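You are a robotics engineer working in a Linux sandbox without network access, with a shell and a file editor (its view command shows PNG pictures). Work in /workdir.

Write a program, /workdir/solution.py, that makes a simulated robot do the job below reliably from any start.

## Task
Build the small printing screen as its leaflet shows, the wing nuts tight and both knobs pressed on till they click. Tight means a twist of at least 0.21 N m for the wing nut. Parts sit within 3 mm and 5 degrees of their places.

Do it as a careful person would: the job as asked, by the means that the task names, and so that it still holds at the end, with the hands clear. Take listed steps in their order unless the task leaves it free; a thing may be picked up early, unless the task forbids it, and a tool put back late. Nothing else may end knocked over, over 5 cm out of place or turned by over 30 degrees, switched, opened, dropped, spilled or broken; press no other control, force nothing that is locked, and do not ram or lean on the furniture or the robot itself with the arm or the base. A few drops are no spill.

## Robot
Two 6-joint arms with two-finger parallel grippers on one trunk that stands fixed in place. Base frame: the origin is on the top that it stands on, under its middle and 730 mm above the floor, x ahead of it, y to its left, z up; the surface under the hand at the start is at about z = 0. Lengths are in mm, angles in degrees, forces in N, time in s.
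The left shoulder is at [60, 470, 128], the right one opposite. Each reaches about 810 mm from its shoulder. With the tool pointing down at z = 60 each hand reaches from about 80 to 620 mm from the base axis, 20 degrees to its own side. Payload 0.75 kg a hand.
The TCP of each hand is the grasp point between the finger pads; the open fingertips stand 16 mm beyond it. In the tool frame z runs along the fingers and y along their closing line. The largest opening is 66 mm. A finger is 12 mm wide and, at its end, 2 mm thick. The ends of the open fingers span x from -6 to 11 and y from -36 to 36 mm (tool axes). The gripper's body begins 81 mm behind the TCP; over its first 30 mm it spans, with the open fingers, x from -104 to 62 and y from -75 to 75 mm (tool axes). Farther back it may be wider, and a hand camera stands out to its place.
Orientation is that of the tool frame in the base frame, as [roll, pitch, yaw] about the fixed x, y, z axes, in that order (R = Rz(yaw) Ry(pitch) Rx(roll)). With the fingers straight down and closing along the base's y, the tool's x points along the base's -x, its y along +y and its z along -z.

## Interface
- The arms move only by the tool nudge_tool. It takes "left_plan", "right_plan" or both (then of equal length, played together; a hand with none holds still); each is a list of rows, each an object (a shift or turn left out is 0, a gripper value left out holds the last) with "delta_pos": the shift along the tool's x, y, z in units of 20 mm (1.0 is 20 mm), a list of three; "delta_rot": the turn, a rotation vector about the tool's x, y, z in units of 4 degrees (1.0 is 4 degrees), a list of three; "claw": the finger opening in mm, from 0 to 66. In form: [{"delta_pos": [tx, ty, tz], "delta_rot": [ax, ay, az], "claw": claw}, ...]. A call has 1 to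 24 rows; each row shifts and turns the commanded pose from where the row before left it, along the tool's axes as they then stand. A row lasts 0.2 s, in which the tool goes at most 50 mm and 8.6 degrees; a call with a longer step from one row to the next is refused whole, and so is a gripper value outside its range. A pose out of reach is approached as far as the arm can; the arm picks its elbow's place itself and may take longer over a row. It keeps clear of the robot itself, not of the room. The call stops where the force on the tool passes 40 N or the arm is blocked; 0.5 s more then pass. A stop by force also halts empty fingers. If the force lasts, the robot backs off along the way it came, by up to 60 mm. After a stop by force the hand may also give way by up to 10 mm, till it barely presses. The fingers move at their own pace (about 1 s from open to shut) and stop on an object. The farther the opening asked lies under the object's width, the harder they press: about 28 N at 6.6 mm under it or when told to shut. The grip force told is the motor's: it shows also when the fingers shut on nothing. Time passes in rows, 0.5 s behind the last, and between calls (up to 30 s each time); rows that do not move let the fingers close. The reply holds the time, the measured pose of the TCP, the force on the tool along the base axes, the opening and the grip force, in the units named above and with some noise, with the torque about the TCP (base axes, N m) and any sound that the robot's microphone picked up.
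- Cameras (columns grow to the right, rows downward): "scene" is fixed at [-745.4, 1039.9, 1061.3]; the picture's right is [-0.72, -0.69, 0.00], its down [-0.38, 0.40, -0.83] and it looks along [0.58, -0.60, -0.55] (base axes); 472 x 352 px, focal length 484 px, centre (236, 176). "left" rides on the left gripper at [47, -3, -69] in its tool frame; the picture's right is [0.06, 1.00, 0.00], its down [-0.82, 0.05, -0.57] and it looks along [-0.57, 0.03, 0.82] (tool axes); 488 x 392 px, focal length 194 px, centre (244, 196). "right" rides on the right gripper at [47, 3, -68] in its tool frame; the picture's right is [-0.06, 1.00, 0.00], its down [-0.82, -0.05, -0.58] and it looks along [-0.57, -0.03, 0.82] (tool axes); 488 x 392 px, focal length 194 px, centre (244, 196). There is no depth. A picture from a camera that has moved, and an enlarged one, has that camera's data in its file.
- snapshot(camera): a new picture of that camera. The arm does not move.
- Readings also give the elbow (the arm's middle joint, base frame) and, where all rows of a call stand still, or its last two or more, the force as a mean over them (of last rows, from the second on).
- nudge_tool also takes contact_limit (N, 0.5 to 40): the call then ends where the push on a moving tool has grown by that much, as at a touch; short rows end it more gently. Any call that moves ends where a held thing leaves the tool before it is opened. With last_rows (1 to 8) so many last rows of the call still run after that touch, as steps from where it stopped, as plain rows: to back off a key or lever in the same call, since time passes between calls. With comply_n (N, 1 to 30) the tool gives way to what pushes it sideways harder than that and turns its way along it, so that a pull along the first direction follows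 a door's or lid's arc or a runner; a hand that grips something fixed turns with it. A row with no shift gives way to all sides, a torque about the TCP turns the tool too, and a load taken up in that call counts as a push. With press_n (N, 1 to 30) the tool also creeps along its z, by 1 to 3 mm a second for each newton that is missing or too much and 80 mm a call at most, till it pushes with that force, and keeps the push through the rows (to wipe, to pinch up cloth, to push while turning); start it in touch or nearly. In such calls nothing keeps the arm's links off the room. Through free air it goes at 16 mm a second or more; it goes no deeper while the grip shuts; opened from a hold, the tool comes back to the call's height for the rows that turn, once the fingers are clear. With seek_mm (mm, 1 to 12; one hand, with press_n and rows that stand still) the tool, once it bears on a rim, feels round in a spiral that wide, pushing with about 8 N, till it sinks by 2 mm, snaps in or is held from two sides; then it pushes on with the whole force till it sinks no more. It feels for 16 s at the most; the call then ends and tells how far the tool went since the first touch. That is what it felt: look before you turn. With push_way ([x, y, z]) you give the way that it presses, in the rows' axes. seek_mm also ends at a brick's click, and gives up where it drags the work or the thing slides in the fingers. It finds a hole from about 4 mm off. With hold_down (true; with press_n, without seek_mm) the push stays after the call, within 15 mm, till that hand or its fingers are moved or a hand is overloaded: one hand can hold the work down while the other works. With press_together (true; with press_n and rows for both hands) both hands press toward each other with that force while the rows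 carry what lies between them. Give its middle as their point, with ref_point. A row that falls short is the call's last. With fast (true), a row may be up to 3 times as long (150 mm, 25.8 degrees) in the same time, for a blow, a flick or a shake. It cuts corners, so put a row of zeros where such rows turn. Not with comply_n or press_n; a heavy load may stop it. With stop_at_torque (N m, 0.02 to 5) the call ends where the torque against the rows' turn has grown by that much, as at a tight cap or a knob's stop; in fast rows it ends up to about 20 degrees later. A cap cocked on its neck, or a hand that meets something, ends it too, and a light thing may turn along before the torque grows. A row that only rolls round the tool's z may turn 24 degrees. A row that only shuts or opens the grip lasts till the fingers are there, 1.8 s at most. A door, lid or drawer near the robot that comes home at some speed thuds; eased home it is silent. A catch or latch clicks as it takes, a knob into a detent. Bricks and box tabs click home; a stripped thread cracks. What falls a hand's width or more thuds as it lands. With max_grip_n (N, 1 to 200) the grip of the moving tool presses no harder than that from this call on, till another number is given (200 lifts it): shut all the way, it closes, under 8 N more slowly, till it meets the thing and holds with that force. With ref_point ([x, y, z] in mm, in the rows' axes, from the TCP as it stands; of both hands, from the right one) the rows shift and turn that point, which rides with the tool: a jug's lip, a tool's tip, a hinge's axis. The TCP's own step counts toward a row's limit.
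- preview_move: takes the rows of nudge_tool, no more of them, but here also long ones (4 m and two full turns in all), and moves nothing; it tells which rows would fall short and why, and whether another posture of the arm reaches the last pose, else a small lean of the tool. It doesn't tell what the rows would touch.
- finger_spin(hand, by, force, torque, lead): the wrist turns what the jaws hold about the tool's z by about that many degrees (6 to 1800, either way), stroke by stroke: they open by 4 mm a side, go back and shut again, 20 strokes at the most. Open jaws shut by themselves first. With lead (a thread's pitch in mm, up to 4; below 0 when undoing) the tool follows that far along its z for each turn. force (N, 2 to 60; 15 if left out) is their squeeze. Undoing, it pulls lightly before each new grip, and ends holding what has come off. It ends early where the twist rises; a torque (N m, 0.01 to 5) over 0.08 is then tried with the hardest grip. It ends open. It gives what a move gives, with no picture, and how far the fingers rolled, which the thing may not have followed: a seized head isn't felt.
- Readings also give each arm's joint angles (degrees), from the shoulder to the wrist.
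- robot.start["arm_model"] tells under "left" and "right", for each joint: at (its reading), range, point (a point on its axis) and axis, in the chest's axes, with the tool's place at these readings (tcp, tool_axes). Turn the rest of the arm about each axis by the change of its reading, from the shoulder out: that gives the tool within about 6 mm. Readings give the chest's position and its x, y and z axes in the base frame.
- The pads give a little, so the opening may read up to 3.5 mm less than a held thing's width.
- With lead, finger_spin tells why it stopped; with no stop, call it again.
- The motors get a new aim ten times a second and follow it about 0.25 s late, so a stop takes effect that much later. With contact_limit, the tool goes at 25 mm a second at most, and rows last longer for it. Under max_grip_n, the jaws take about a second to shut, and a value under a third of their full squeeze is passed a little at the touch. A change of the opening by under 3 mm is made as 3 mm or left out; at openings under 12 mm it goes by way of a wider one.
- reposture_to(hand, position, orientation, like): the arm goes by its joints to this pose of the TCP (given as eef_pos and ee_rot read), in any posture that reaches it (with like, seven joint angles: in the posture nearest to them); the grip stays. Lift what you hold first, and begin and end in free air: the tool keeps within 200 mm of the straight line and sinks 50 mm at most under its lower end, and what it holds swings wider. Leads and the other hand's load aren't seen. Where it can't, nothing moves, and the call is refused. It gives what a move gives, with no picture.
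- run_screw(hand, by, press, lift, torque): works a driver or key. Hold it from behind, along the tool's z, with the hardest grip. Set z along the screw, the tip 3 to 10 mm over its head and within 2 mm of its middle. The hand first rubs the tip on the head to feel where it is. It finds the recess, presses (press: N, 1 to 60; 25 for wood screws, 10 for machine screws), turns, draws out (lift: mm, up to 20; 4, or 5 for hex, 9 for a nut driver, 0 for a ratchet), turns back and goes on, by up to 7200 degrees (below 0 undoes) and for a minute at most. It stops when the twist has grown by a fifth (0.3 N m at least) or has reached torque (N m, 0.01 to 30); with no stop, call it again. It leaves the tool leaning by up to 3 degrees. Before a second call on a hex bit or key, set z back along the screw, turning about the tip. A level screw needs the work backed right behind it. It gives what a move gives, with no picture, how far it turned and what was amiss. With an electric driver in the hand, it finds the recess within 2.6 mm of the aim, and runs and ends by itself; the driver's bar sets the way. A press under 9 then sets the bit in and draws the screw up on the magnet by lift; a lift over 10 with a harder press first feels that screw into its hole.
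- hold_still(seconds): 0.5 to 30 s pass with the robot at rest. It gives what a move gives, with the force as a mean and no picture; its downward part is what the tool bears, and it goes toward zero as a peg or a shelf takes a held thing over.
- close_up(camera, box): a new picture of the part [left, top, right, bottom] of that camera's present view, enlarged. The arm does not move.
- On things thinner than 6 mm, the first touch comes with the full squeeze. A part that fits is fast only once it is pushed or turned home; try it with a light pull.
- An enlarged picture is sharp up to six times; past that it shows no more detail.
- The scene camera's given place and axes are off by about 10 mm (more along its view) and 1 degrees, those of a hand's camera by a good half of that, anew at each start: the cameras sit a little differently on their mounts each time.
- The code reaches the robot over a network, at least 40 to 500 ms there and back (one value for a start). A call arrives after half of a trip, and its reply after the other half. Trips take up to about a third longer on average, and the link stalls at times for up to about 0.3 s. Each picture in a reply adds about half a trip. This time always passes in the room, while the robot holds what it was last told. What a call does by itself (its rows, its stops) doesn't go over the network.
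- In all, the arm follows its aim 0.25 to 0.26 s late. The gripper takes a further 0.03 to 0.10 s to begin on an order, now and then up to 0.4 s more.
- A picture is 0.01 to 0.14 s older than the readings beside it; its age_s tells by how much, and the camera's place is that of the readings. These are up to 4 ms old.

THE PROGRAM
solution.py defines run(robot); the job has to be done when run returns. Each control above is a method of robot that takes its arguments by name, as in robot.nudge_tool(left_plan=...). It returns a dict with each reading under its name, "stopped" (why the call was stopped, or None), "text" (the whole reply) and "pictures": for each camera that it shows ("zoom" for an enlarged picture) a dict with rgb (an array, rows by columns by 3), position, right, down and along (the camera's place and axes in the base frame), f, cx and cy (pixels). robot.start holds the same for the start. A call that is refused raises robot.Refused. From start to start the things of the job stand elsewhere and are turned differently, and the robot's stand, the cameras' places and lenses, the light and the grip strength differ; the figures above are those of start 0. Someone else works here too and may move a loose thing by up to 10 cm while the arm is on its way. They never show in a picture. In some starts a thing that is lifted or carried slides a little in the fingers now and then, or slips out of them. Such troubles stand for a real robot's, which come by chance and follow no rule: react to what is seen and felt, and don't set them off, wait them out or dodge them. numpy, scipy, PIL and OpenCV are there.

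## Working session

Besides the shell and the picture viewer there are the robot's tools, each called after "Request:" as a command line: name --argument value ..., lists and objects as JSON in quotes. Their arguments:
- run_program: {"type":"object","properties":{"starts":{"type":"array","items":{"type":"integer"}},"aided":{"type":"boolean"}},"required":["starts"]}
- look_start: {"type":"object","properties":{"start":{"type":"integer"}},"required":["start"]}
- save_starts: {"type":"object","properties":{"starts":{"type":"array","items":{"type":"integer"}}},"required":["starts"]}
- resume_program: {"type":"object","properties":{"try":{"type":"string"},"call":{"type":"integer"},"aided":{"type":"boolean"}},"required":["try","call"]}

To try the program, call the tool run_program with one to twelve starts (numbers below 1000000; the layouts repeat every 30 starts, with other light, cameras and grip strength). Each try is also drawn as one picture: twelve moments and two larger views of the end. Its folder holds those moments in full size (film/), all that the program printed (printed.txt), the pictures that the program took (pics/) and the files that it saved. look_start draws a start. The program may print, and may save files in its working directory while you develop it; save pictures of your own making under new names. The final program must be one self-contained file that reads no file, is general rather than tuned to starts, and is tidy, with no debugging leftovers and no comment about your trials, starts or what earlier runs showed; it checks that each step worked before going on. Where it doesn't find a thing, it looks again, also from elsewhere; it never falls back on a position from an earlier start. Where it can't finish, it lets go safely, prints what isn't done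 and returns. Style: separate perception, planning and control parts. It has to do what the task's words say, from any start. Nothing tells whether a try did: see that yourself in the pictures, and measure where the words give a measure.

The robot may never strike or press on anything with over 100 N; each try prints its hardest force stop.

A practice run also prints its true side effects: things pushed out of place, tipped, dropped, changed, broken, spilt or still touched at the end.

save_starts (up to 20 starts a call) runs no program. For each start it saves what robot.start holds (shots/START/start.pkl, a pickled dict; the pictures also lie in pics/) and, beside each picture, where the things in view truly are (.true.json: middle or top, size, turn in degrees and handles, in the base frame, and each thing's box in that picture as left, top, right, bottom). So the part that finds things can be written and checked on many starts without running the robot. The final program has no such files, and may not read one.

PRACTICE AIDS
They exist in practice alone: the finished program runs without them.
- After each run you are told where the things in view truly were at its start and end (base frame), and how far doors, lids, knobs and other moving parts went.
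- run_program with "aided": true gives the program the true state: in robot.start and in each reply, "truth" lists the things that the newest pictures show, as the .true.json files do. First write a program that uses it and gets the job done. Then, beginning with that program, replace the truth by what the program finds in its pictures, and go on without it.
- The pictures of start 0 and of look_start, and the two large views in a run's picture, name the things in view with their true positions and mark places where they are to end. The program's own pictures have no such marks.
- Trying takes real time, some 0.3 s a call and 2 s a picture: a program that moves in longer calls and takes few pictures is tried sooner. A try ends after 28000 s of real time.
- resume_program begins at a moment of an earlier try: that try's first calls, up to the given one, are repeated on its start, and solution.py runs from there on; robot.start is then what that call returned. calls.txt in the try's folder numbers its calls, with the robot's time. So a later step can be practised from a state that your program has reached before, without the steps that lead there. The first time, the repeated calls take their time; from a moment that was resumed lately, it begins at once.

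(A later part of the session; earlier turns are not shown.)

```bash
cd /workdir; python3 - <<'E'
import sys; sys.path.insert(0,'/workdir/dev')
from ed import *
sub('i_skills.py','''            measured, (ahead, aside, skew) = self.aim(seat), search.best_offset()
            axes = rot_z(yaw_of(measured if kind in BARS else arm.tool))
            goal = shift(*axes @ (ahead, aside, 0)) @ measured @ pose(rot_z(skew / lever))
            self.set_on_pins(goal)
            landed = pose_error(arm.tool @ self.held, measured)
            landed = np.r_[(landed[:3] @ axes)[:2], landed[5] * lever]
            note('offset', np.array([ahead, aside, skew]), 'landed', landed)
''','''            measured, offset = self.aim(seat), search.best_offset()
            axes = rot_z(yaw_of(measured if kind in BARS else arm.tool))
            goal = shift(*axes[:, :2] @ offset[:2]) @ measured @ pose(rot_z(offset[2] / lever))
            self.set_on_pins(goal)
            landed = pose_error(arm.tool @ self.held, measured)
            landed = np.r_[landed[:3] @ axes[:, :2], landed[5] * lever * (kind in BARS)]
            note('offset', offset, 'landed', landed)
''')
sub('i_skills.py','search.learn(landed, went_in)','search.learn((offset + landed) / 2, went_in)')
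sub('i_skills.py','''        note('dipped', pose_error(arm.tool @ self.held, goal), 'ahead', level_x(arm.tool) @ (arm.tool @ self.held - goal)[:3, 3])
''','')
sub('e_stock.py','''def near_misses(''','''def refit(picture, kind, T, blockers):
    """A part's pose in a picture, given about where it is."""
    if kind in BARS:
        starts = [T @ shift(x=x) for x in (0, -7, 7, -18, 18)]
        return best_fit([picture], kind.model, starts, (1, 1, 6, 6, 6, 2), (7, 5, 3, 2, 1.2), blockers)
    fit = fit_model([picture], kind.model, T, (1, 1, 10, 5, 5, 2), (5, 3, 2, 1.5, 0.8, 0.4), None, blockers)
    if fit.quality < 0.7:
        starts = [turned_about(apply(T, kind.middle), rot_z(yaw)) @ T for yaw in yaws_of(kind, T)]
        again = located(picture, kind.model, starts, 10, 1, blockers)
        fit = again if again.quality > fit.quality + 0.03 else fit
    return fit


def near_misses(''')
sub('e_stock.py','''def small_part_at(''','''def yaws_of(kind, T):
    """The turns about the upright axis to try on a small part that rests like this."""
    return range(0, 360, 18) if abs(T[2, 2]) < 0.98 else range(-90, 90, 18) if kind is NUT else [0]


def small_part_at(''')
sub('e_stock.py','''                period = 360 if abs(stance[2, 2]) < 0.99 else 180 if kind is NUT else 1
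                starts += [flat_pose(*place[:2], yaw, floor) @ stance for yaw in range(0, period, 18)]
''','''                starts += [flat_pose(*place[:2], yaw, floor) @ stance for yaw in yaws_of(kind, stance)]
''')
method('i_skills.py','check_pose','''
    def check_pose(self, part, least=0.5):
        """Fits a part's pose anew from where the hand is; tells whether it was there."""
        kind = part.kind
        picture = self.arm.look() if kind in BARS else self.arm.look_closely(around(part.pose, kind, 11))
        fit = refit(picture, kind, part.pose, self.scene.before(part))
        keep('check', picture, (kind.model, fit.pose))
        note('check', kind.name, fit.quality, fit.count, pose_error(fit.pose, part.pose))
        if fit.quality > least:
            part.pose = fit.pose
        return fit.quality > least
''')
method('i_skills.py','inspect','''
    def inspect(self, part, view):
        """Finds out what a roughly known small part is and how it lies; tells whether one was there."""
        p, scene = part.middle, self.scene
        self.travel(view, 66)
        picture = self.arm.look_closely(p + WASHER.corners * (2.8, 2.8, 8) - (0, 0, 10))
        found = small_part_at(picture, p, scene.floors_near(p), part.kind, scene.blockers([part], -1.0))
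        keep('inspect', picture, *([(found.kind.model, found.pose)] if found else []))
        note('inspect', self.side, part.kind.name, p, *([found.kind.name, found.middle - p, tilt_of(found.pose)] if found else []))
        if found:
            part.kind, part.pose, part.seen_closely = found.kind, found.pose, True
        return bool(found)
''')
method('i_skills.py','find_nut','''
    def find_nut(self, nut, tool):
        """Turns the open hand to a pose's heading and measures the nut from there."""
        arm = self.arm
        turn = solve_joints(self.side, tool)[5] - solve_joints(self.side, arm.tool)[5]
        if abs(turn) > 3 and arm.roll(turn):
            raise Blocked("the hand can't turn back")
        if not self.check_pose(nut, 0.45):
            raise Missed("a wing nut is not on its stud")
        nut.pose = levelled(nut.pose)
''')
method('i_skills.py','screw_down','''
    def screw_down(self, nut, steady_frame):
        """Runs a started nut down and tightens it; `steady_frame` is called before each turn."""
        resisting = False
        for _ in range(26):
            steady_frame()
            if not resisting:
                resisting = self.spin_nut(nut)
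                continue
            twist_read = self.twist_nut(nut)
            if twist_read >= TWIST_WANTED:
                nut.fast = True
                return
            resisting = twist_read > 0.16
        raise Missed("a wing nut does not get tight")
''')
sub('i_skills.py','''    def press_knob(''','''    def keep_pressing(self):
        if self.arm.push < 0.6 * STEADYING_FORCE:
            self.arm.dip(1, STEADYING_FORCE)
            note('helper', self.arm.push)

    def press_knob(''')
sub('j_job.py','''        hand.screw_down(nut)
        note('helper', hand.arm.reply[helper.side + '_contact_force'])
''','''        hand.screw_down(nut, helper.keep_pressing if steady is not None else lambda: None)
''')
sub('i_skills.py','''went_too_far() or arm.reply[self.side + "_contact_force"][2] > 32''','went_too_far() or arm.push > 32')
# grasp: a part that has moved is planned for anew
sub('i_skills.py','''        if not self.check_pose(part):
            raise Missed(f"a {kind.name} is not where it was")
''','''        if not self.check_pose(part):
            part.seen_closely = kind in BARS
            raise Missed(f"a {kind.name} is not where it was")
        if abs(wrap(pose_error(part.pose, before)[5], 180)) > 20 and kind not in (WASHER, KNOB):
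            raise Missed(f"a {kind.name} has been turned")
''')
sub('i_skills.py','rot_z(pose_error(part.pose, before)[5])','rot_z(wrap(pose_error(part.pose, before)[5], 180))')
sub('i_skills.py','''        self.held = squared(kind, inverse(arm.tool) @ part.pose)

''','''        self.held = squared(kind, inverse(arm.tool) @ part.pose)

''')
method('i_skills.py','take','''
    def take(self, part, grip):
        """Lifts a part; a bar may sag in the fingers and is then lifted higher."""
        self.grasp(part, grip)
        self.rise()
        self.width = self.arm.gap if abs(self.arm.gap - self.width) < 5 else self.width
        self.check_hold()
        if part.kind in BARS:
            self.look_at_hold()
            self.rise()
''')
method('i_skills.py','raised','''
    def raised(self, tool, height=CARRY_HEIGHT):
        """The pose over this one at which fingers and load are at least this high, and a bar somewhat higher."""
        height += 14 * bool(self.part and self.part.kind in BARS)
        return self.arm.above(tool, max(0, height - apply(tool, self.load())[:, 2].min()))
''')
sub('e_stock.py','((-8, 8) if kind in BARS else (-25, 25))','((-8, 8, -17, 17) if kind in BARS else (-25, 25))')
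sub('a_geometry.py','-170.0, 12.0, -171.0]','-170.0, 7.0, -171.0]')
sub('g_grips.py','0.3 * max(30 - q[4], 0)','0.08 * max(32 - q[4], 0) ** 2')
sub('g_grips.py','T[2, 3] - 2.5, 22, yaw_of(rest)','T[2, 3] - 1.4, 22, yaw_of(rest)')
# nuts
sub('g_grips.py','''    def __init__(self, held, width, cost, only_to_shift=False, touch=False):
        self.held, self.width, self.opening, self.cost = held, width, width + 12, cost
''','''    def __init__(self, held, width, cost, only_to_shift=False, touch=False, spare=12):
        self.held, self.width, self.opening, self.cost = held, width, width + spare, cost
''')
sub('g_grips.py','''not spins, low < floor))
    return grips''','''not spins, low < floor))
    for flip, lean in itertools.product((0, 180), LEANS):
        tool = pinch(apply(T, (0, 0, 4)), yaw_of(T) + flip, lean, floor + 2)
        grips.append(Grip(inverse(tool) @ T, 14 if abs(T[2, 2]) > 0.3 else 9, 40 + 0.3 * abs(lean), True, spare=22))
    return grips''')
sub('g_grips.py','''    """By the tips of its wings; upright, also with the nut on the wrist's axis, so that it can be turned."""''',
'''    """By the tips of its wings, or failing that by its boss; upright, also on the wrist's axis, to be turned."""''')
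sub('g_plan.py','''    for target in [UP] if now[2] > -0.7 else [np.array([0.0, way, 0.0]) for way in (1, -1)]:
        toward = unit(np.cross(target, now))
        for tilt in np.linspace(0, kind.topple if target is UP else 35, 4):
''','''    for target in [UP] if now[2] > -0.3 else [np.array([0.0, way, 0.0]) for way in (1, -1)]:
        toward = unit(np.cross(target, now))
        for tilt in np.linspace(0, kind.topple if target is UP else 35, 4) if abs(now[2] + 0.5) > 0.2 else [0]:
''')
sub('b_parts.py','''    def floor_under(''','''    def floors_near(self, p):
        """The heights at which a small part near this point may rest."""
        floors = {self.floor_under(p + step) for step in flat([(0, 0), *rectangle(6, 6)], 0)}
        return sorted(floors | ({BOARD_TOP} if RAIL_TOP in floors else set()))

    def floor_under(''')
sub('b_parts.py','RAIL_TOP = 17.0','BOARD_TOP, RAIL_TOP = 7.0, 17.0')
E
python3 dev/build.py lib; cat dev/t15.py | head -40; cat dev/world.py | head -70
```

```text
from rp import *
import subprocess,re,sys,time
S=sol; np.set_printoptions(precision=1,suppress=True,linewidth=200)
K={k.name:k for k in S.SMALL_PARTS}
for run in sys.argv[1:]:
    lines=subprocess.run(['dev/n.sh',run,'0','99999','300'],capture_output=True,text=True).stdout.split('\n')
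    out=[]
    for i,l in enumerate(lines):
        if ' inspect ' in l:
            n=int(l.split()[0])+1; kind=K[re.search(r'(left|right) (.*?) \[',l).group(2)]; p=np.array(re.search(r'\[(.*?)\]',l).group(1).split(),float)
            P=pic(run,n); notes=[]; S.note=lambda *a:notes.append(a); t=time.time()
            f=S.small_part_at(P,p,(17,7) if p[2]>17.5 else (0,),kind); old=lines[i-1].split('fits')[1].split()
            out.append(f"{n} {[o for o in old if o[0]=='0'][0]}>{max(x[-4:] for x in notes[0][1:])} {f and f.kind.name[:2]} {f and round(S.tilt_of(f.pose))} z{f and round(f.kind.model.lowest(f.pose),1)} {time.time()-t:.1f}s")
    print(run,' | '.join(out))
from layouts import *
KINDS={'long frame bar':LONG_BAR,'short frame bar':SHORT_BAR,'washer':WASHER,'wing nut':NUT,'lifting knob':KNOB}
def world(n):
    sc,room=Scene(),Room(); fixed=np.zeros(GRID.shape[:2],bool); rng=np.random.default_rng(n)
    for t in layout(n):
        c,yaw=t['centre'],t.get('yaw',0); T=flat_pose(c[0],c[1],yaw)
        if t['name']=='stencil panel': sc.panel=T
        elif t['name'] in KINDS:
            k=KINDS[t['name']]
            if k is NUT: T=flat_pose(c[0],c[1],rng.uniform(0,360))@k.stances[1]
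            if k is WASHER: T=T@shift(z=17)
            sc.parts.append(Part(k,T))
        elif t['name']=='washer rest': sc.rest=T
        else:
            fixed|=cells_under(T,t['size'][0]/2,t['size'][1]/2)
    W=sc.loose(WASHER)
    if sc.rest is None and W: sc.rest=pose(W[0].pose[:3,:3],(*np.mean([w.pose[:2,3] for w in W],0),0))
    wall=min(-585,min(p.outline()[:,1].min() for p in sc.parts)-25)
    fixed|=GRID[...,1]<wall
    if not any('leaflet' in t['name'] for t in layout(n)): fixed|=cells_under(flat_pose(700,30 if n!=25 else -200,0),95,210)
    room.take_limits(fixed)
    sc.elbow_room=distances(fixed|(cells_under(sc.rest,75,55) if sc.rest is not None else False))
    return sc,room
def simulate(n,verbose=False):
    sc,room=world(n); P=Planner(sc,room); out=[]; t0=time.time()
    def do(tr):
        p=tr.part
        out.append(f"{tr.side[0].upper()}{'m' if tr.seat is not None else 'p' if p.upright else 'e'}{tr.cost:.0f}")
        if verbose: print(tr.side,p.kind.name,p.middle,'->',tr.seat,tr.goal[:3,3],round(tr.cost),tilt_of(tr.grip.tool_for(p.pose)),tilt_of(tr.grip.tool_for(tr.goal)))
        if tr.seat is not None: p.seat,p.pose,p.fast=tr.seat,tr.goal,True
        else: p.pose=tr.at_rest
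    def sh():
        pl=P.panel_shift()
        if not pl: out.append('NOSHIFT'); return False
        pull,hit,swept=pl
        if hit:
            tr=P.clearing(hit[0],swept)
            if not tr: out.append('NOCLEAR'); return False
            out.append('c:'); do(tr)
        else:
            e=pose_error(pull.goal,sc.panel); out.append(f'<{pull.side[0]} {e[0]:.0f},{e[1]:.0f},{e[5]:.0f}>'); sc.move_panel(pull.goal)
        return True
    for kind in LEAFLET_ORDER:
        out.append('|')
        for it in range(20):
            if not sc.unfinished_seats(kind) or not sc.loose(kind): break
            if kind in SMALL_PARTS and not P.workable(sc.panel,SMALL_PARTS) and sh(): continue
            tr=P.next_transfer(kind)
            if tr: do(tr)
            elif P.workable(sc.panel,[kind]) or not sh(): out.append('STUCK'+str([p.middle[:2].round().tolist() for p in sc.loose(kind)])); break
        else: out.append('LOOP')
    print(n,f'{time.time()-t0:.0f}s',' '.join(out),flush=True)
if __name__=='__main__':
    a=[int(x) for x in sys.argv[1:] if x.isdigit()]
    if 'v' in sys.argv: simulate(a[0],True)
    else:
        import multiprocessing as mp
        with mp.Pool(2) as p: p.map(simulate,a or range(30),1)
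```

```bash
cd /workdir; python3 - <<'E'
import sys; sys.path.insert(0,'/workdir/dev')
from ed import *
sub('i_skills.py','rot_z(wrap(pose_error(part.pose, before)[5], 180))','rot_z(pose_error(part.pose, before)[5])')
sub('i_skills.py','abs(wrap(pose_error(part.pose, before)[5], 180)) > 20','abs(pose_error(part.pose, before)[5]) > 20')
sub('b_parts.py','''        blocks = [(self.panel @ shift(x, y), 3, 3, STUD_TOP) for x, y in STUDS]
''','''        blocks = [(self.panel @ shift(x, y), 3, 3, STUD_TOP) for x, y in STUDS]
        blocks += [] if self.rest is None else [(self.rest @ shift(y=y), 75, 5.5, RAIL_TOP) for y in (31, -31)]
''')
sub('b_parts.py','''        self.parts = []
''','''        self.parts, self.hints = [], []
''')
sub('b_parts.py','''"""The panel, the parts, the washers' rest, and a map of the distance to all other things on the table."""''',
'''"""The panel, the parts, the washers' rest, and a map of the distance to all other things on the table.

    The hints are places worth a close look when a part is missing.
    """''')
sub('e_map.py','''    """Tints, less the table's own, of the plane at height z as most of the pictures show it."""

    def __init__(self, pictures, z=7.0):
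        X = np.dstack([GRID, np.full(GRID.shape[:2], z)])
''','''    """Tints, less the table's own, just above the table and the frame's cells as most of the pictures show them."""

    def __init__(self, pictures, frame):
        X = np.dstack([GRID, np.where(frame, FRAME_TOP + 3, 7.0)])
''')
sub('e_map.py','''            layer[unit(picture.camera[:3, 3] - X)[..., 2] < 0.5] = np.nan
''','''            sight = unit(picture.camera[:3, 3] - X)
            behind = np.any([frame[cells_of(X + sight * rise / sight[..., 2:])] for rise in (7, 15)], axis=0)
            layer[(sight[..., 2] < 0.5) | behind & ~frame] = np.nan
''')
method('e_map.py','spots','''
    def spots(self, known, patches):
        """Strength, place and brightness of the grey or black spots, the clearest first.

        They are looked for outside the known cells, and on some patches that each have one colour of their own.
        """
        def above_surroundings(values, scale):
            coded = np.clip(128 + values * scale, 0, 255).astype(np.uint8)
            return values - (cv2.medianBlur(coded, 35) - 128.0) / scale
        light = above_surroundings(self.light, 80)
        grey = np.minimum(above_surroundings(self.blue, 400), self.blue + 0.12 * cv2.blur(self.wood * 1.0, (25, 25)))
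        mark = np.clip(grey / 0.08 - 0.25, 0, 1) * (self.red > -0.1)
        mark = np.minimum(mark + np.clip(-light / 0.2 - 1.7, 0, 1) * ~grown(self.wood, 10), 1) * (self.seen & ~known)
        for patch in filter(np.any, (patch & self.seen for patch in patches)):
            tint = np.c_[self.red[patch], self.blue[patch]]
            usual = np.median(tint, axis=0)
            mark[patch] = np.clip(3 * (tint - usual) @ (GREY - usual) / norm(GREY - usual) ** 2 - 0.6, 0, 1)
        strength = cv2.GaussianBlur(mark, (0, 0), 4) - cv2.GaussianBlur(mark, (0, 0), 12)
        peaks = (strength == cv2.dilate(strength, np.ones((13, 13)))) & (strength > 0.08)
        shade = cv2.GaussianBlur(mark * light, (0, 0), 4) / (cv2.GaussianBlur(mark, (0, 0), 4) + 1e-6)
        return sorted(zip(strength[peaks], GRID[peaks], shade[peaks]), key=lambda spot: -spot[0])
''')
sub('e_map.py','''CELL = 2.0
''','''CELL = 2.0
GREY = np.array([0.13, 0.13])
''')
sub('e_map.py','''def cells_under(T, half_x, half_y):
    mask = np.zeros(GRID.shape[:2], np.uint8)
    corners = (apply(T, flat(rectangle(half_x, half_y), 0))[:, :2] - GRID[0, 0]) / CELL
    return cv2.fillConvexPoly(mask, np.round(corners[:, ::-1]).astype(np.int32), 1) > 0
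''','''def cells_within(T, outline):
    corners = (apply(T, flat(outline, 0))[:, :2] - GRID[0, 0]) / CELL
    return cv2.fillConvexPoly(np.zeros(GRID.shape[:2], np.uint8), np.round(corners[:, ::-1]).astype(np.int32), 1) > 0


def cells_under(T, half_x, half_y):
    return cells_within(T, rectangle(half_x, half_y))
''')
sub('b_models.py','''LEAVES = [[(3.3, -42.2), (30.3, -37.1), (43.5, -17.7), (19.2, -21.5)],
          [(3.3, -19.2), (25.8, -14.3), (36.9, 5.1), (16.2, 1.2)],
          [(3.4, 3.5), (21.2, 8.4), (30.3, 27.9), (13.3, 24.2)],
          [(3.3, 26.2), (16.5, 31.2), (23.6, 50.7), (10.5, 47.0)]]''','''LEAVES = [np.array(leaf) * (mirror, 1) for mirror in (1, -1) for leaf in (
    [(3.3, -42.2), (30.3, -37.1), (43.5, -17.7), (19.2, -21.5)],
    [(3.3, -19.2), (25.8, -14.3), (36.9, 5.1), (16.2, 1.2)],
    [(3.4, 3.5), (21.2, 8.4), (30.3, 27.9), (13.3, 24.2)],
    [(3.3, 26.2), (16.5, 31.2), (23.6, 50.7), (10.5, 47.0)])]''')
sub('b_models.py','''[Line(flat(np.array(leaf) * (mirror, 1), PRINT_TOP)) for leaf in LEAVES for mirror in (1, -1)]''','[Line(flat(leaf, PRINT_TOP)) for leaf in LEAVES]')
method('e_stock.py','cells_of_part','''
def cells_of_parts(parts, margin):
    cells = np.zeros(GRID.shape[:2], bool)
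    for foot, half_x, half_y, _ in (part.blocks()[0] for part in parts):
        cells |= cells_under(foot, half_x + margin, half_y + margin)
    return cells
''')
method('e_stock.py','rough_part','''
def rough_part(scene, p, shade):
    """A small part as far as the map tells: dark ones are knobs, those on the rest are washers."""
    floor = scene.floor_under(p)
    kind = KNOB if shade < -0.42 else WASHER if floor == RAIL_TOP else NUT
    return Part(kind, shift(p[0], p[1], floor), seen=False)


def plain_patches(scene, bars):
    """The cells of the bars' free tops, and those of the stencil's blue."""
    leaves = np.any([cells_within(scene.panel, leaf) for leaf in LEAVES] + [cells_under(scene.panel, 3, 62)], axis=0)
    tops = cells_of_parts(bars, -2) & ~cells_of_parts([part for part in scene.mounted() if part not in bars], 4)
    loose_bars = cells_of_parts([part for part in scene.loose() if part.kind in BARS], 12)
    return tops & ~loose_bars, cells_under(scene.panel, 98, 68) & ~grown(leaves, 3) & ~loose_bars


def take_in_spots(scene, spots, earlier):
    """Clear spots become parts, those seen closely before if they are still there; faint ones become hints."""
    scene.hints = []
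    for strength, p, shade in spots:
        same = [part for part in earlier if part not in scene.parts and norm(part.middle[:2] - p) < 10]
        part = same[0] if same else rough_part(scene, p, shade)
        (scene.parts if same or strength > 0.25 else scene.hints).append(part)
''')
method('e_stock.py','survey_table','''
def survey_table(scene, room, pictures):
    """Fills in the scene and the room's limits from pictures of the whole table."""
    find_panel_again(scene, pictures)
    frame = [part for part in scene.mounted() if part.kind in BARS]
    earlier = [part for part in scene.loose() if part.seen_closely and part.kind in SMALL_PARTS]
    table = TableMap(pictures, cells_of_parts(frame, 0))
    panel = cells_under(scene.panel, 136, 106)
    board = table.board(grown(panel, 8))
    if board.any():
        middle, (a, b), angle = cv2.minAreaRect(GRID[board].astype(np.float32))
        scene.rest = flat_pose(*middle, angle + 90 * (b > a))
    bulky = opened(table.seen & ~table.bare & ~table.wood & ~panel & ~board, 44)
    strips = table.strips(grown(bulky, 6) | grown(board, 4) | cells_of_parts(frame, 10))
    bars = [bar for bar in (bar_from_strip(pictures, T, length) for T, length in strips) if bar]
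    scene.parts = scene.mounted() + bars
    known = panel | grown(board, 4) | cells_of_parts(bars, 12)
    fixed = bulky | large_patches(grown(opened(table.seen & ~table.bare & ~known, 8), 3), 2600)
    room.take_limits(fixed)
    scene.elbow_room = distances(fixed | board | ~table.seen)
    spots = table.spots(known & ~board | grown(fixed, 8), plain_patches(scene, frame))
    note('spots', *[f'{s:.2f}{p}' for s, p, _ in spots if room.on_table(p)][:16])
    take_in_spots(scene, [spot for spot in spots if room.on_table(spot[1])], earlier)
    scene.adopt_seated()
''')
method('e_stock.py','bar_from_strip','''
def bar_from_strip(pictures, T, length):
    """The bar that a wooden strip on the map is, or None; where none fits flat, one may lie on something."""
    pictures = sorted(pictures, key=lambda p: norm(p.camera[:3, 3] - T[:3, 3]) + 1e3 * ~p.shows(T[None, :3, 3], 20)[0])[:3]
    fits = []
    for left, right in ((0, 0), (20, 0), (0, 20), (20, 20)):
        for kind in BARS:
            spare, propped = kind.size[0] - length, bool(left or right)
            if -45 < spare < 130:
                play = max(abs(spare) / 2, 8)
                slope = pose(rot_y(np.degrees(left - right) / (kind.size[0] - 40)), (0, 0, (left + right) / 2))
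                starts = [T @ shift(x=way * play) @ slope @ stance for way in (-1, 0, 1) for stance in kind.stances]
                spread = (3, 3, 4, 8, 8, 5) if propped else (0.5, 0.5, 4, 8, 8, 1)
                fit = best_fit(pictures, kind.model, starts, spread, (7, 5, 3, 2, 1.5))
                doubt = 0.04 * (tilt_of(fit.pose) > 20) + 0.05 * propped + 0.002 * abs(spare)
                fits.append((fit.quality - doubt, kind, fit.pose))
        if max((fit[0] for fit in fits), default=1) > 0.5:
            break
    quality, kind, T = max(fits, key=lambda fit: fit[0], default=(0, None, None))
    note('strip', length, len(fits), quality, kind and kind.name, *([T[:3, 3], tilt_of(T)] if kind else []))
    return Part(kind, T) if quality > 0.33 else None
''')
E
python3 dev/build.py lib
sed -i 's/S.TableMap(pics)/S.TableMap(pics,S.cells_of_parts([p for p in job.scene.mounted() if p.kind in S.BARS],0))/; s/    if int(sys.argv\[2\])==0: job.scene.parts=\[\]/    S.note=lambda *a:print(*a)\n    if int(sys.argv[2])==0: job.scene.parts=[]/' dev/sv.py
python3 dev/sv.py 045_start0 2 2>&1 | cut -c1-600
```

```text
1007 21
panel again [np.float64(0.81), None, None] [-0.45  0.79 -2.08  0.35  0.19 -0.03]
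spots 0.65[ 450. -240.] 0.63[ 286. -354.] 0.51[ 270. -132.] 0.46[ 340. -268.] 0.45[ 488. -350.] 0.40[ 396. -148.] 0.24[248. 132.] 0.23[358. 136.] 0.19[288. 134.] 0.19[322. 136.] 0.18[254. -62.] 0.18[368. -54.] 0.18[314. -60.] 0.17[280. -62.] 0.14[ 558. -524.] 0.14[312. 402.]
['knob[ 450. -240.   15.]', 'knob[ 286. -354.   15.]', 'wing nut[ 270. -132.    9.]', 'wing nut[ 340. -266.    7.]', 'wing nut[ 489. -349.    6.]', 'wing nut[ 398. -148.    7.]']
```

View /workdir/pics/m.png

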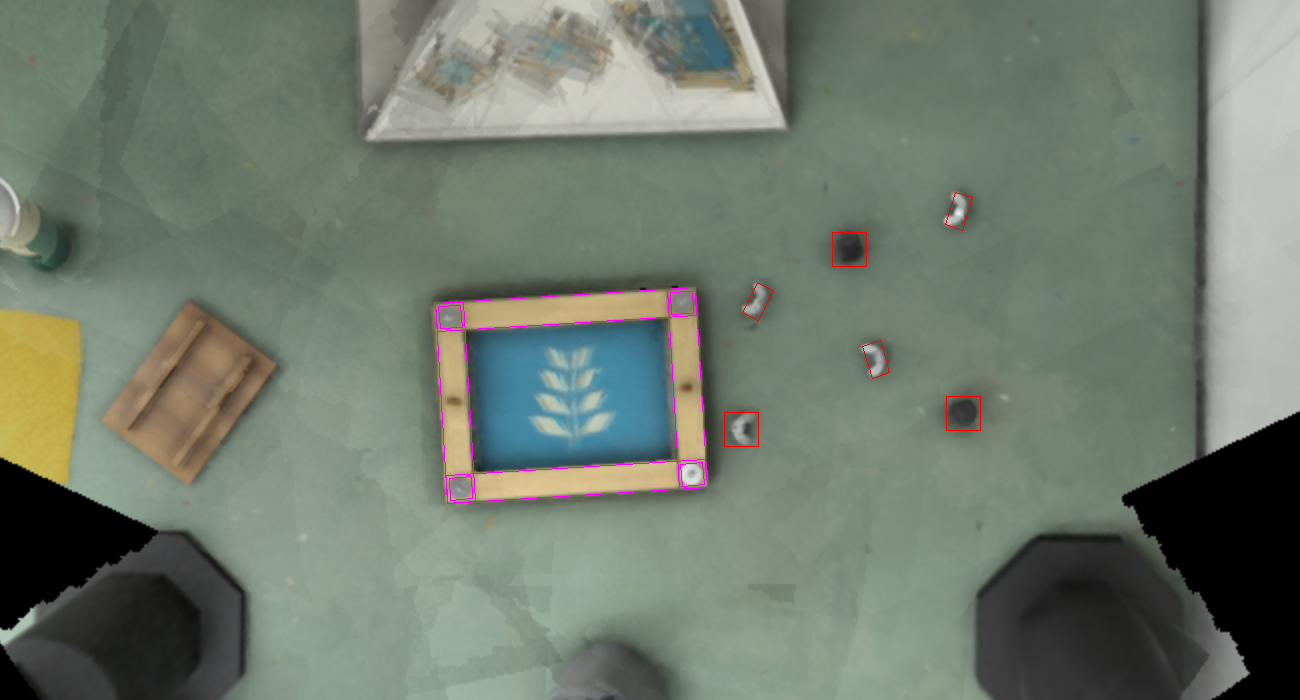

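```bash
cd /workdir; sed -i 's/cells_under(scene.panel, 98, 68)/cells_under(scene.panel, 94, 64)/' src/e_stock.py; python3 dev/build.py lib; for a in "045_start1 1" "045_start2 1" "045_start2 3" "045_start3 2" "045_start5 1" "045_start4 1" "045_start7 1"; do echo "== $a"; python3 dev/sv.py $a 2>&1 | tail -n +3 | tr -s ' ' | cut -c1-420; cp pics/m.png /tmp/m_$(echo $a | tr ' ' _).png; done; python3 - <<'E'
import cv2,numpy as np
ims=[cv2.resize(cv2.imread(f'/tmp/m_045_{n}.png'),None,fx=.55,fy=.55,interpolation=cv2.INTER_AREA) for n in ('start1_1','start2_3','start3_2','start5_1','start4_1','start7_1')]
cv2.imwrite('/workdir/pics/m.png',np.vstack([np.hstack(ims[i:i+2]) for i in (0,2,4)]))
E
```

```text
== 045_start1 1
strip 112.0 4 0.0460799758176991 short bar [456.25 623.67 -2.18] 0.5258305707453604
spots 0.65[ 468. -190.] 0.64[ 576. -270.] 0.57[ 346. -396.] 0.55[418. 384.] 0.54[478. 460.] 0.53[ 382. -466.] 0.51[408. 446.] 0.50[ 300. -228.] 0.47[ 436. -272.] 0.47[ 64. -544.] 0.35[116. 372.] 0.28[202. 108.] 0.15[ 560. -528.] 0.14[446. 62.] 0.12[ 412. -108.] 0.08[208. -98.]
['knob[ 468. -190. 15.]', 'knob[ 576. -270. 15.]', 'wing nut[ 346. -396. 9.]', 'washer[417. 382. 17.]', 'washer[478. 460. 18.]', 'wing nut[ 382. -466. 9.]', 'washer[405. 442. 17.]', 'wing nut[ 300. -228. 9.]', 'wing nut[ 436. -272. 9.]', 'knob[ 64. -544. 15.]', 'knob[116. 372. 15.]', 'wing nut[202. 108. 31.]']
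== 045_start2 1
strip 214.0 2 0.7129197122922756 short bar [ 389.06 -229.42 1.01] 0.7177408880942068
spots 0.65[ 244. -386.] 0.60[344. 446.] 0.60[ 356. -280.] 0.56[408. 378.] 0.55[ 416. -480.] 0.55[338. 384.] 0.54[416. 440.] 0.54[ 310. -402.] 0.51[ 578. -280.] 0.49[446. -86.] 0.37[154. -50.] 0.32[150. 112.] 0.15[ 556. -526.] 0.13[384. -56.] 0.13[384. 116.] 0.09[ 66. 472.]
['short bar[ 389. -230. 17.]', 'knob[ 244. -386. 15.]', 'washer[344. 446. 18.]', 'knob[ 356. -280. 15.]', 'washer[408. 378. 18.]', 'wing nut[ 416. -480. 9.]', 'washer[338. 384. 18.]', 'washer[416. 440. 18.]', 'wing nut[ 310. -402. 9.]', 'wing nut[ 578. -280. 9.]', 'wing nut[446. -86. 9.]', 'wing nut[154. -50. 31.]', 'wing nut[150. 112. 31.]']
== 045_start2 3
spots 0.65[ 244. -386.] 0.64[ 356. -278.] 0.55[ 416. -480.] 0.51[446. -86.] 0.47[ 576. -278.] 0.34[382. 98.] 0.31[362. -38.] 0.23[388. 134.] 0.18[170. 410.] 0.15[214. -22.] 0.14[ 554. -528.] 0.14[424. 104.] 0.12[286. 102.]
['knob[ 244. -386. 15.]', 'knob[ 356. -278. 15.]', 'wing nut[ 415. -480. 7.]', 'wing nut[447. -85. 6.]', 'wing nut[ 577. -278. 7.]', 'knob[382. 98. 17.]', 'wing nut[362. -38. 31.]']
== 045_start3 2
spots 0.66[ 300. -414.] 0.60[ 346. -326.] 0.57[398. 464.] 0.56[472. 468.] 0.55[476. 406.] 0.49[ 378. -222.] 0.47[ 472. -238.] 0.41[ 362. -278.] 0.38[180. -36.] 0.21[258. -88.] 0.20[296. -80.] 0.17[406. -58.] 0.16[ 180. -478.] 0.15[ 576. -518.] 0.14[222. 44.] 0.13[418. 104.]
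['knob[ 301. -412. 13.]', 'knob[ 344. -324. 14.]', 'washer[398. 464. 18.]', 'washer[472. 468. 18.]', 'washer[476. 406. 18.]', 'wing nut[ 378. -222. 9.]', 'wing nut[ 472. -237. 8.]', 'wing nut[ 362. -278. 9.]', 'wing nut[180. -36. 9.]']
== 045_start5 1
spots 0.65[ 586. -396.] 0.63[ 364. -414.] 0.62[304. 380.] 0.62[230. 382.] 0.61[234. 442.] 0.57[182. -90.] 0.53[ 344. -318.] 0.50[ 494. -442.] 0.49[ 558. -248.] 0.48[ 250. -272.] 0.23[170. 82.] 0.18[ 70. 426.] 0.15[416. 82.] 0.14[ 44. 478.] 0.12[ 560. -524.] 0.12[414. -92.]
['knob[ 586. -396. 15.]', 'knob[ 364. -414. 15.]', 'washer[303. 376. 18.]', 'washer[233. 379. 18.]', 'washer[234. 439. 18.]', 'wing nut[182. -90. 31.]', 'wing nut[ 344. -318. 9.]', 'wing nut[ 494. -442. 9.]', 'wing nut[ 558. -248. 9.]', 'wing nut[ 250. -272. 9.]']
== 045_start4 1
strip 268.0 1 0.6001935250265941 long bar [160.59 0.67 -1.76] 0.8465301604071686
strip 218.0 2 0.6749173576905667 short bar [ 431.66 -166.27 -0.33] 1.3444438652199289
strip 216.0 2 0.7231917821383408 short bar [ 395.5 -247.98 1.31] 0.1793948377105781
strip 270.0 1 0.6169953653712708 long bar [335.56 252.34 14.23] 90.84605408970701
spots 0.65[ 460. -490.] 0.61[300. 414.] 0.60[ 246. -260.] 0.59[390. 442.] 0.59[366. 386.] 0.58[322. 472.] 0.58[138. 486.] 0.54[ 398. -352.] 0.50[ 250. -374.] 0.48[ 58. -548.] 0.47[ 138. -270.] 0.45[ 104. -198.] 0.26[ 106. -374.] 0.16[ 558. -520.] 0.09[366. 20.] 0.08[412. -2.]
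['long bar[160. 1. 8.]', 'short bar[ 432. -167. 16.]', 'short bar[ 395. -248. 17.]', 'long bar[336. 242. 14.]', 'knob[ 460. -490. 15.]', 'washer[300. 414. 18.]', 'knob[ 246. -260. 15.]', 'washer[390. 442. 18.]', 'washer[366. 386. 18.]', 'washer[322. 472. 18.]', 'knob[138. 486. 15.]', 'wing nut[ 398. -352. 9.]', 'wing nut[ 250. -374. 9.]', 'knob[ 58. -548. 15.]', 'wing nut[ 138. -270. 9.]', 'wing nut[ 104. -198. 9.]',
== 045_start7 1
strip 272.0 1 0.7175635741592447 long bar [518.03 111.04 -0.69] 0.7187923978817263
strip 268.0 1 0.6559050529080928 long bar [271.9 228.79 -0.02] 0.7390364417849684
strip 214.0 2 0.7493566937091841 short bar [ 417.82 -189.79 0.13] 0.6508756470188007
strip 214.0 2 0.6908023452275137 short bar [ 388.56 -245.26 0.98] 0.39022709889789003
spots 0.65[ 316. -490.] 0.62[ 196. -242.] 0.57[ 320. -382.] 0.52[466. 370.] 0.52[558. 390.] 0.51[494. 426.] 0.49[ 524. -318.] 0.48[532. 336.] 0.48[ 262. -326.] 0.47[ 214. -290.] 0.26[ 88. 444.] 0.26[ 120. -562.] 0.13[ 564. -520.] 0.11[ 96. -550.] 0.10[ 60. 496.] 0.08[ 96. -456.]
['long bar[518. 111. 9.]', 'long bar[272. 229. 10.]', 'short bar[ 418. -190. 16.]', 'short bar[ 389. -245. 17.]', 'knob[ 316. -490. 15.]', 'knob[ 196. -242. 15.]', 'wing nut[ 320. -382. 9.]', 'washer[466. 370. 18.]', 'washer[558. 390. 18.]', 'washer[494. 426. 18.]', 'wing nut[ 524. -318. 9.]', 'washer[532. 336. 18.]', 'wing nut[ 262. -326. 9.]', 'wing nut[ 214. -290. 9.]', 'knob[ 88. 444. 15.]', 'knob[ 120. -562. 15.
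```

View /workdir/pics/m.png

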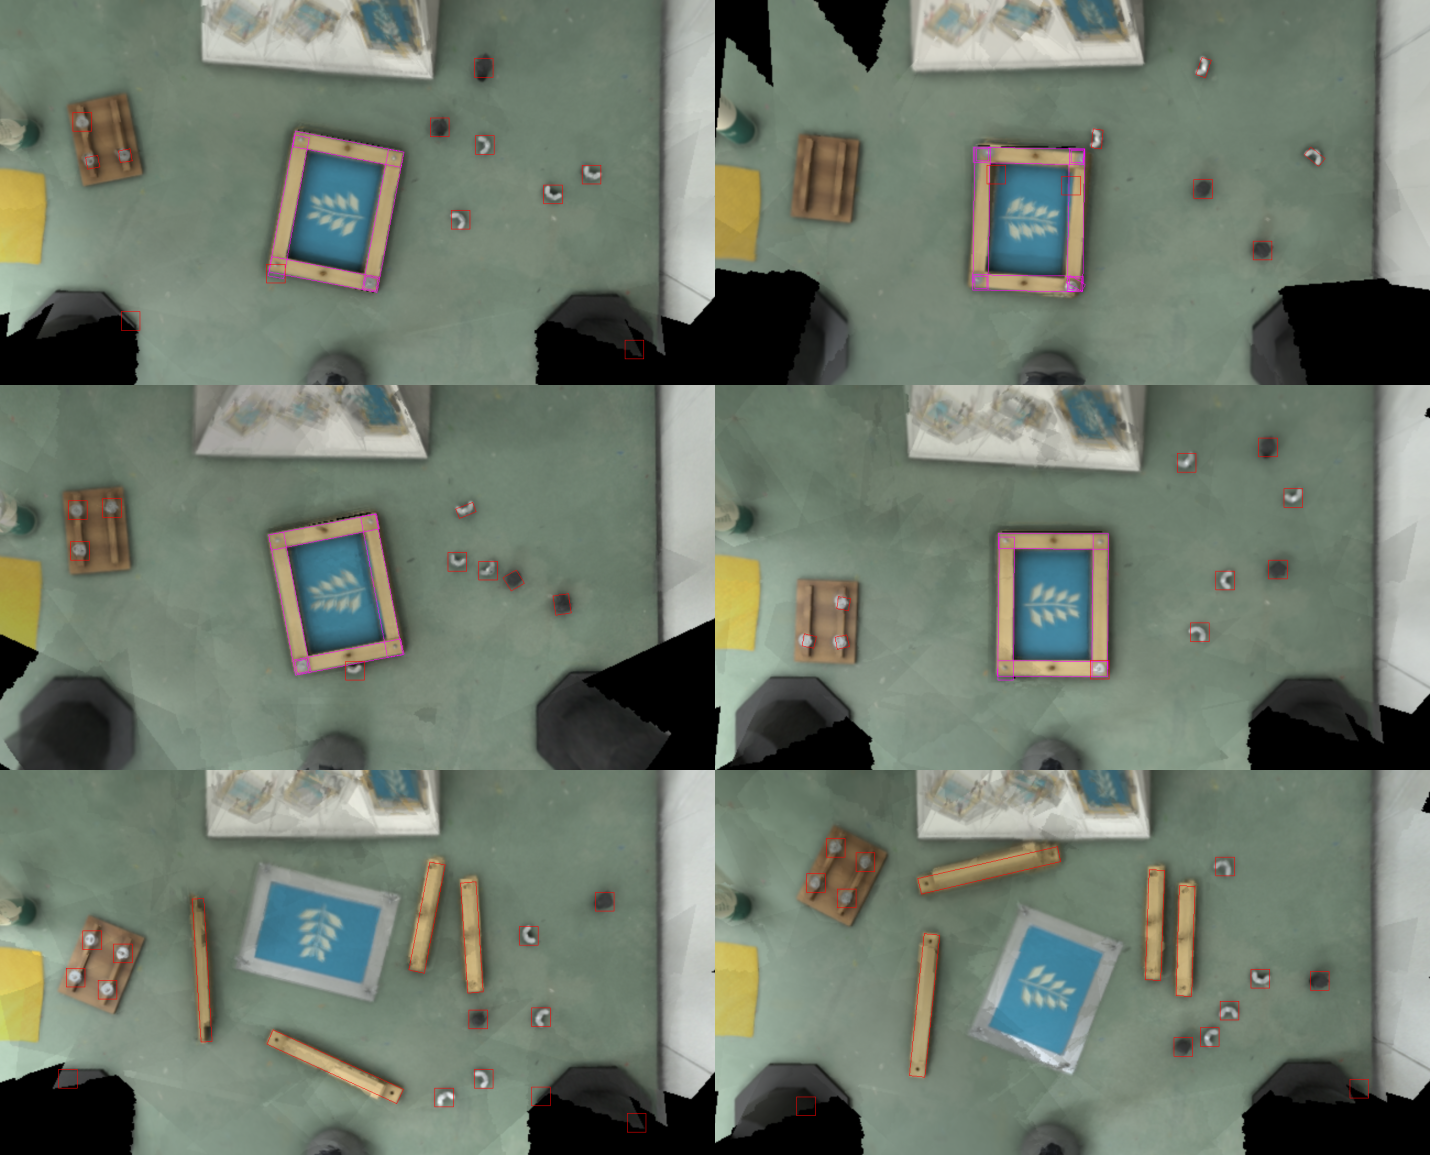

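```bash
cd /workdir; python3 dev/sv.py 045_start2 3 2>&1 | head -2 | cut -c1-200;  python3 dev/sv.py 045_start2 1 2>&1 | head -2 | cut -c1-200; dev/n.sh 045_start2 0 9999 200 | grep "panel again"; python3 - <<'E'
import sys; sys.path.insert(0,'/workdir/dev')
from ed import *
sub('f_paths.py','and min(radius_of(side, p) for side in SHOULDER) < 690','and 125 < min(radius_of(side, p) for side in SHOULDER) < 690')
method('j_job.py','inspect','''
    def inspect(self, part):
        """Looks closely at a roughly known part, and forgets it if it isn't there."""
        scene = self.scene
        p = np.r_[part.middle[:2], scene.floor_under(part.middle, [part]) + 5]
        views = {side: viewing_pose(self.room, side, p, p[2] + 75) for side in SHOULDER}
        side = min(views, key=lambda side: views[side][0] + 8 * self.hands[side].parked)
        scene.parts = [known for known in scene.parts if known is not part]
        if views[side][0] < np.inf and self.hand(side).inspect(part, views[side][1]):
            if all(norm(part.middle - known.middle) > 8 for known in scene.parts if known.seen_closely and known.kind is part.kind):
                scene.parts.append(part)
                scene.adopt_seated()
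''')
sub('j_job.py','''        if unknown and kind in SMALL_PARTS and not scene.loose(kind):
            return self.inspect(unknown[0])
        if not (scene.loose(kind) and not planner.workable(scene.panel, [kind]) and self.shift_panel()):
            raise Missed(f"no {kind.name} is in sight and within reach")
''','''        if scene.loose(kind) and not planner.workable(scene.panel, [kind]) and self.shift_panel():
            return
        if unknown and (kind in SMALL_PARTS or scene.loose(kind)):
            return self.inspect(unknown[0])
        if scene.hints and kind in SMALL_PARTS and not scene.loose(kind):
            return self.inspect(scene.hints.pop(0))
        raise Missed(f"no {kind.name} is in sight and within reach")
''')
sub('j_job.py','''        if transfer.seat is not None:
            hand.mount(transfer.seat, seat)
''','''        if transfer.seat is not None:
            self.last_seat = transfer.seat
            hand.mount(transfer.seat, seat)
''')
sub('j_job.py','self.surveys, self.trying = 0, None','self.surveys, self.trying, self.last_seat = 0, None, None')
sub('j_job.py','''    def do_stage(self, kind):''','''    def recover(self, kind):
        """Takes stock anew after a setback; a small part may have been left on the seat that was worked on."""
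        scene = self.scene
        self.come_free()
        self.survey()
        if kind in SMALL_PARTS and self.last_seat in scene.open_seats(kind):
            suspect = Part(kind, scene.seat_pose(kind, self.last_seat), seen=False)
            scene.parts = [part for part in scene.parts if part.seen_closely or norm((part.middle - suspect.middle)[:2]) > 8]
            scene.parts.append(suspect)
        self.last_seat = None

    def do_stage(self, kind):''')
sub('j_job.py','''                    self.come_free()
                    self.survey()
                    upset = False
''','''                    self.recover(kind)
                    upset = False
                    continue
''')
sub('j_job.py','MOST_STEPS, MOST_SETBACKS = 60, 8','MOST_STEPS, MOST_SETBACKS = 120, 10')
E
cat dev/few.py
```

```text
1198 17
panel again [None, None, None] None
457 22
panel again [np.float64(0.71), None, np.float64(0.73)] [ 0.02  0.25 -0.58 -0.34  0.99 -0.03]
146 panel again [np.float64(0.88), np.float64(0.89), np.float64(0.93)] [0.3 -0.1 -0 -0.1 0.3 0.1]
457 panel again [np.float64(0.69), None, np.float64(0.73)] [0.9 0.8 -2.6 -1.9 1.8 0.4]
843 panel again [np.float64(0.72), None, None] [0.3 -0.3 -0.7 -0.4 -0.5 -0.1]
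1198 panel again [np.float64(0.76), None, None] [0.4 0.8 -1.5 0.8 -1.1 -0.1]
MOST_SETBACKS=1
```

```bash
cd /workdir; python3 dev/build.py lib; cat > dev/t16.py <<'E'
from sv import *
import time
np.set_printoptions(precision=1,suppress=True,linewidth=200)
for run,k in (('045_start0',1),('045_start0',2),('045_start1',1),('045_start2',1),('045_start2',3),('045_start3',1),('045_start3',2),('045_start5',1)):
    job,pics=survey_pics(run,surveys(run)[k]); sc=job.scene; model=sc.assembly()[0]; t=time.time()
    pics=sorted(pics,key=lambda p:-int(S.stencil_mask(p).sum()))[:6]
    fits=[S.find_panel(p,S.shift(40,-50)@sc.panel@S.pose(S.rot_z(20)),model) for p in pics]
    print(run,k,[f and (round(float(f.quality),2),round(S.norm((f.pose-sc.panel)[:2,3]))) for f in fits],round(time.time()-t,1))
E
python3 dev/t16.py
python3 - <<'E'
import sys; sys.path.insert(0,'/workdir/dev')
from ed import *
method('e_detect.py','find_panel','''
def find_panel(picture, guess=None, model=PANEL):
    """The panel's pose from its blue stencil and the print on it, or None.

    Bars on the panel hide the stencil's near edges, so then poses nearer to the camera are tried as well.
    """
    mask, bare = stencil_mask(picture), model is PANEL
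    if mask.sum() < 400:
        return None
    middle, _, _, angle = footprint(picture, mask, PANEL_TOP)
    spread = (4, 4, 4, 30, 30, 20) if bare else (1, 1, 4, 30, 30, 2)
    starts = [flat_pose(*middle, angle), flat_pose(*middle, angle + 90)] + ([] if guess is None else [guess])
    rough = [fit_model([mask_picture(picture, mask)], STENCIL, T, spread, (40, 25, 12, 6, 3)) for T in starts]
    rough = max(rough, key=lambda fit: fit.quality * fit.count).pose
    toward = unit(picture.camera[:2, 3] - middle)
    starts = [rough] + [shift(*step * toward) @ levelled(rough, 0) for step in (() if bare else (6, 13))]
    starts = [T @ pose(rot_z(turn)) for T in starts for turn in (0, 180)]
    best = best_fit([picture], model, starts, spread, (5, 3, 2, 1, 1) if bare else (9, 6, 4, 3, 2, 1, 1))
    return best if best.quality > (0.6 if bare else 0.5) and best.count > 100 else None
''')
s=open('/workdir/src/e_stock.py').read(); i=s.index('def best_fit'); j=s.index('def bar_from_strip'); bf=s[i:j]
open('/workdir/src/e_stock.py','w').write(s[:i]+s[j:])
sub('c_edges.py','def camera_pose(',bf+'def camera_pose(')
E
python3 dev/build.py lib; python3 dev/t16.py
```

```text
045_start0 1 [None, None, (0.75, 1), None, None, (0.79, 1)] 1.0
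045_start0 2 [(0.81, 1), None, None, None, None, (0.51, 77)] 1.5
045_start1 1 [None, None, None, None, None, None] 1.6
045_start2 1 [(0.7, 1), None, (0.73, 0), None, None, None] 1.6
045_start2 3 [None, None, None, None, None, None] 1.1
045_start3 1 [(0.73, 270), None, (0.8, 270), (0.86, 270), (0.68, 271), (0.57, 271)] 1.0
045_start3 2 [(0.51, 2), None, None, None, None, None] 1.6
045_start5 1 [(0.68, 1), (0.66, 0), None, None, None, None] 1.5
045_start0 1 [(0.67, 1), (0.71, 1), (0.77, 1), (0.75, 1), (0.82, 0), (0.8, 1)] 2.3
045_start0 2 [(0.81, 1), (0.68, 3), (0.75, 1), (0.77, 2), (0.79, 3), (0.51, 77)] 3.8
045_start1 1 [(0.7, 1), (0.72, 1), (0.56, 18), (0.83, 1), (0.63, 2), (0.71, 1)] 3.2
045_start2 1 [(0.7, 1), (0.76, 1), (0.78, 0), (0.79, 2), (0.79, 1), (0.76, 0)] 2.2
045_start2 3 [(0.7, 3), (0.77, 3), (0.8, 3), (0.5, 36), (0.84, 3), None] 2.9
045_start3 1 [(0.72, 270), (0.77, 271), (0.82, 270), (0.86, 270), (0.68, 271), (0.81, 270)] 2.0
045_start3 2 [(0.65, 1), (0.68, 1), (0.81, 3), (0.64, 2), None, (0.68, 1)] 2.2
045_start5 1 [(0.71, 1), (0.73, 0), (0.65, 0), (0.74, 1), None, (0.7, 1)] 2.2
```

```bash
cd /workdir; sed -i 's/key=lambda p: -int(stencil_mask(p).sum()))\[:3\]\]/key=lambda p: -int(stencil_mask(p).sum()))[:5]]/; s/\[fit and round(fit.quality, 2) for fit in fits\]/[fit and round(float(fit.quality), 2) for fit in fits]/' src/e_stock.py; echo "MOST_SETBACKS=4" > dev/few.py; python3 dev/build.py dev/few.py dev/wrap.py; python3 -m pyflakes solution.py 2>/dev/null | head; timeout 550 python3 dev/world.py 0 1 4 7 8 10 17 25 14 23 | cut -c1-330
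```

```text
0 8s | Lm1 Lm2 | Rm3 Lm53 | Lm2 Lm2 Lm10 | Re27 Rm8 Re24 Rm6 Re41 Rp6 Lm6 | Rm0 Rm18
4 16s | Lm3 Rm21 | Rm3 Rp4 Lm1 | <l -43,-32,4> Lm2 Lm4 Lm13 Lm38 | Re24 Rm4 Re23 Rm6 | Rm0 Rm19
1 36s | Lm2 Lp7 Rm5 | Rm2 Lm18 | <l 47,48,18> Lm2 Lm2 Lm10 Lm18 | Re25 Rm6 Re89 Re25 Rm8 Re25 Rp8 Lm6 Re25 Rp9 Lm7 | Rm2 Rm10
8 26s | Lm3 Lp7 Rm4 | Rm4 Rm16 | <l 20,25,3> Lm3 Lm3 Lm10 | Re34 Rm6 Re24 Rm7 Re28 Rp7 Lm6 Re24 Rp8 Lm7 | Rm2 Rm37
7 37s | Lm2 Lm11 | Rm3 Rm25 | <l 2,-8,22> Lm2 Lm3 Lm10 Lm19 | Re40 Rm6 Re30 Rm9 Re95 Re24 Rp7 Lm6 | Rm1 Rm9
17 20s | Lm4 Rm16 | Rm3 Rm10 | <r 76,94,-5> Lm1 Lm1 Lm11 Lm17 | Re30 Rm4 Re24 Rm8 Re26 Rp7 Lm6 | Rm0 Rm36
10 36s | Lm3 Lm15 | Rm2 Rm16 | Lm2 Lm3 Lm18 Lp4 Rm0 | Re24 Rm5 Re89 Re24 Rm6 Re90 Re24 Rm8 STUCK[[163.0, -592.0]] | Rm0 Rm9
25 22s | Rm7 Rp79 Rm3 | Rm2 Rp119 Rm40 | <r 99,228,0> Lm1 Lm4 Lm8 Lm18 | Re28 Rm6 Re28 Rm6 Re24 Rp7 Lm6 Re23 Rp8 Lm7 | Rm0 Rm10
14 31s | Lm11 Lm31 | Rm4 Rm14 | <r 88,84,6> Lm3 Lm3 Lm10 Lm17 | Re35 Rm4 Re31 Rm7 Re94 Re24 Rp5 Lm5 Re137 Re23 Rp7 Lm7 | Rm0 Lm15
23 35s | Lm2 Lm16 | Rm0 Rm5 | <r -26,21,7> Lm2 Lm5 Lm9 Lm19 | Re88 Re24 Rm4 Re24 Rm4 STUCK[[459.0, -541.0]] | Rm0 Rm14
```

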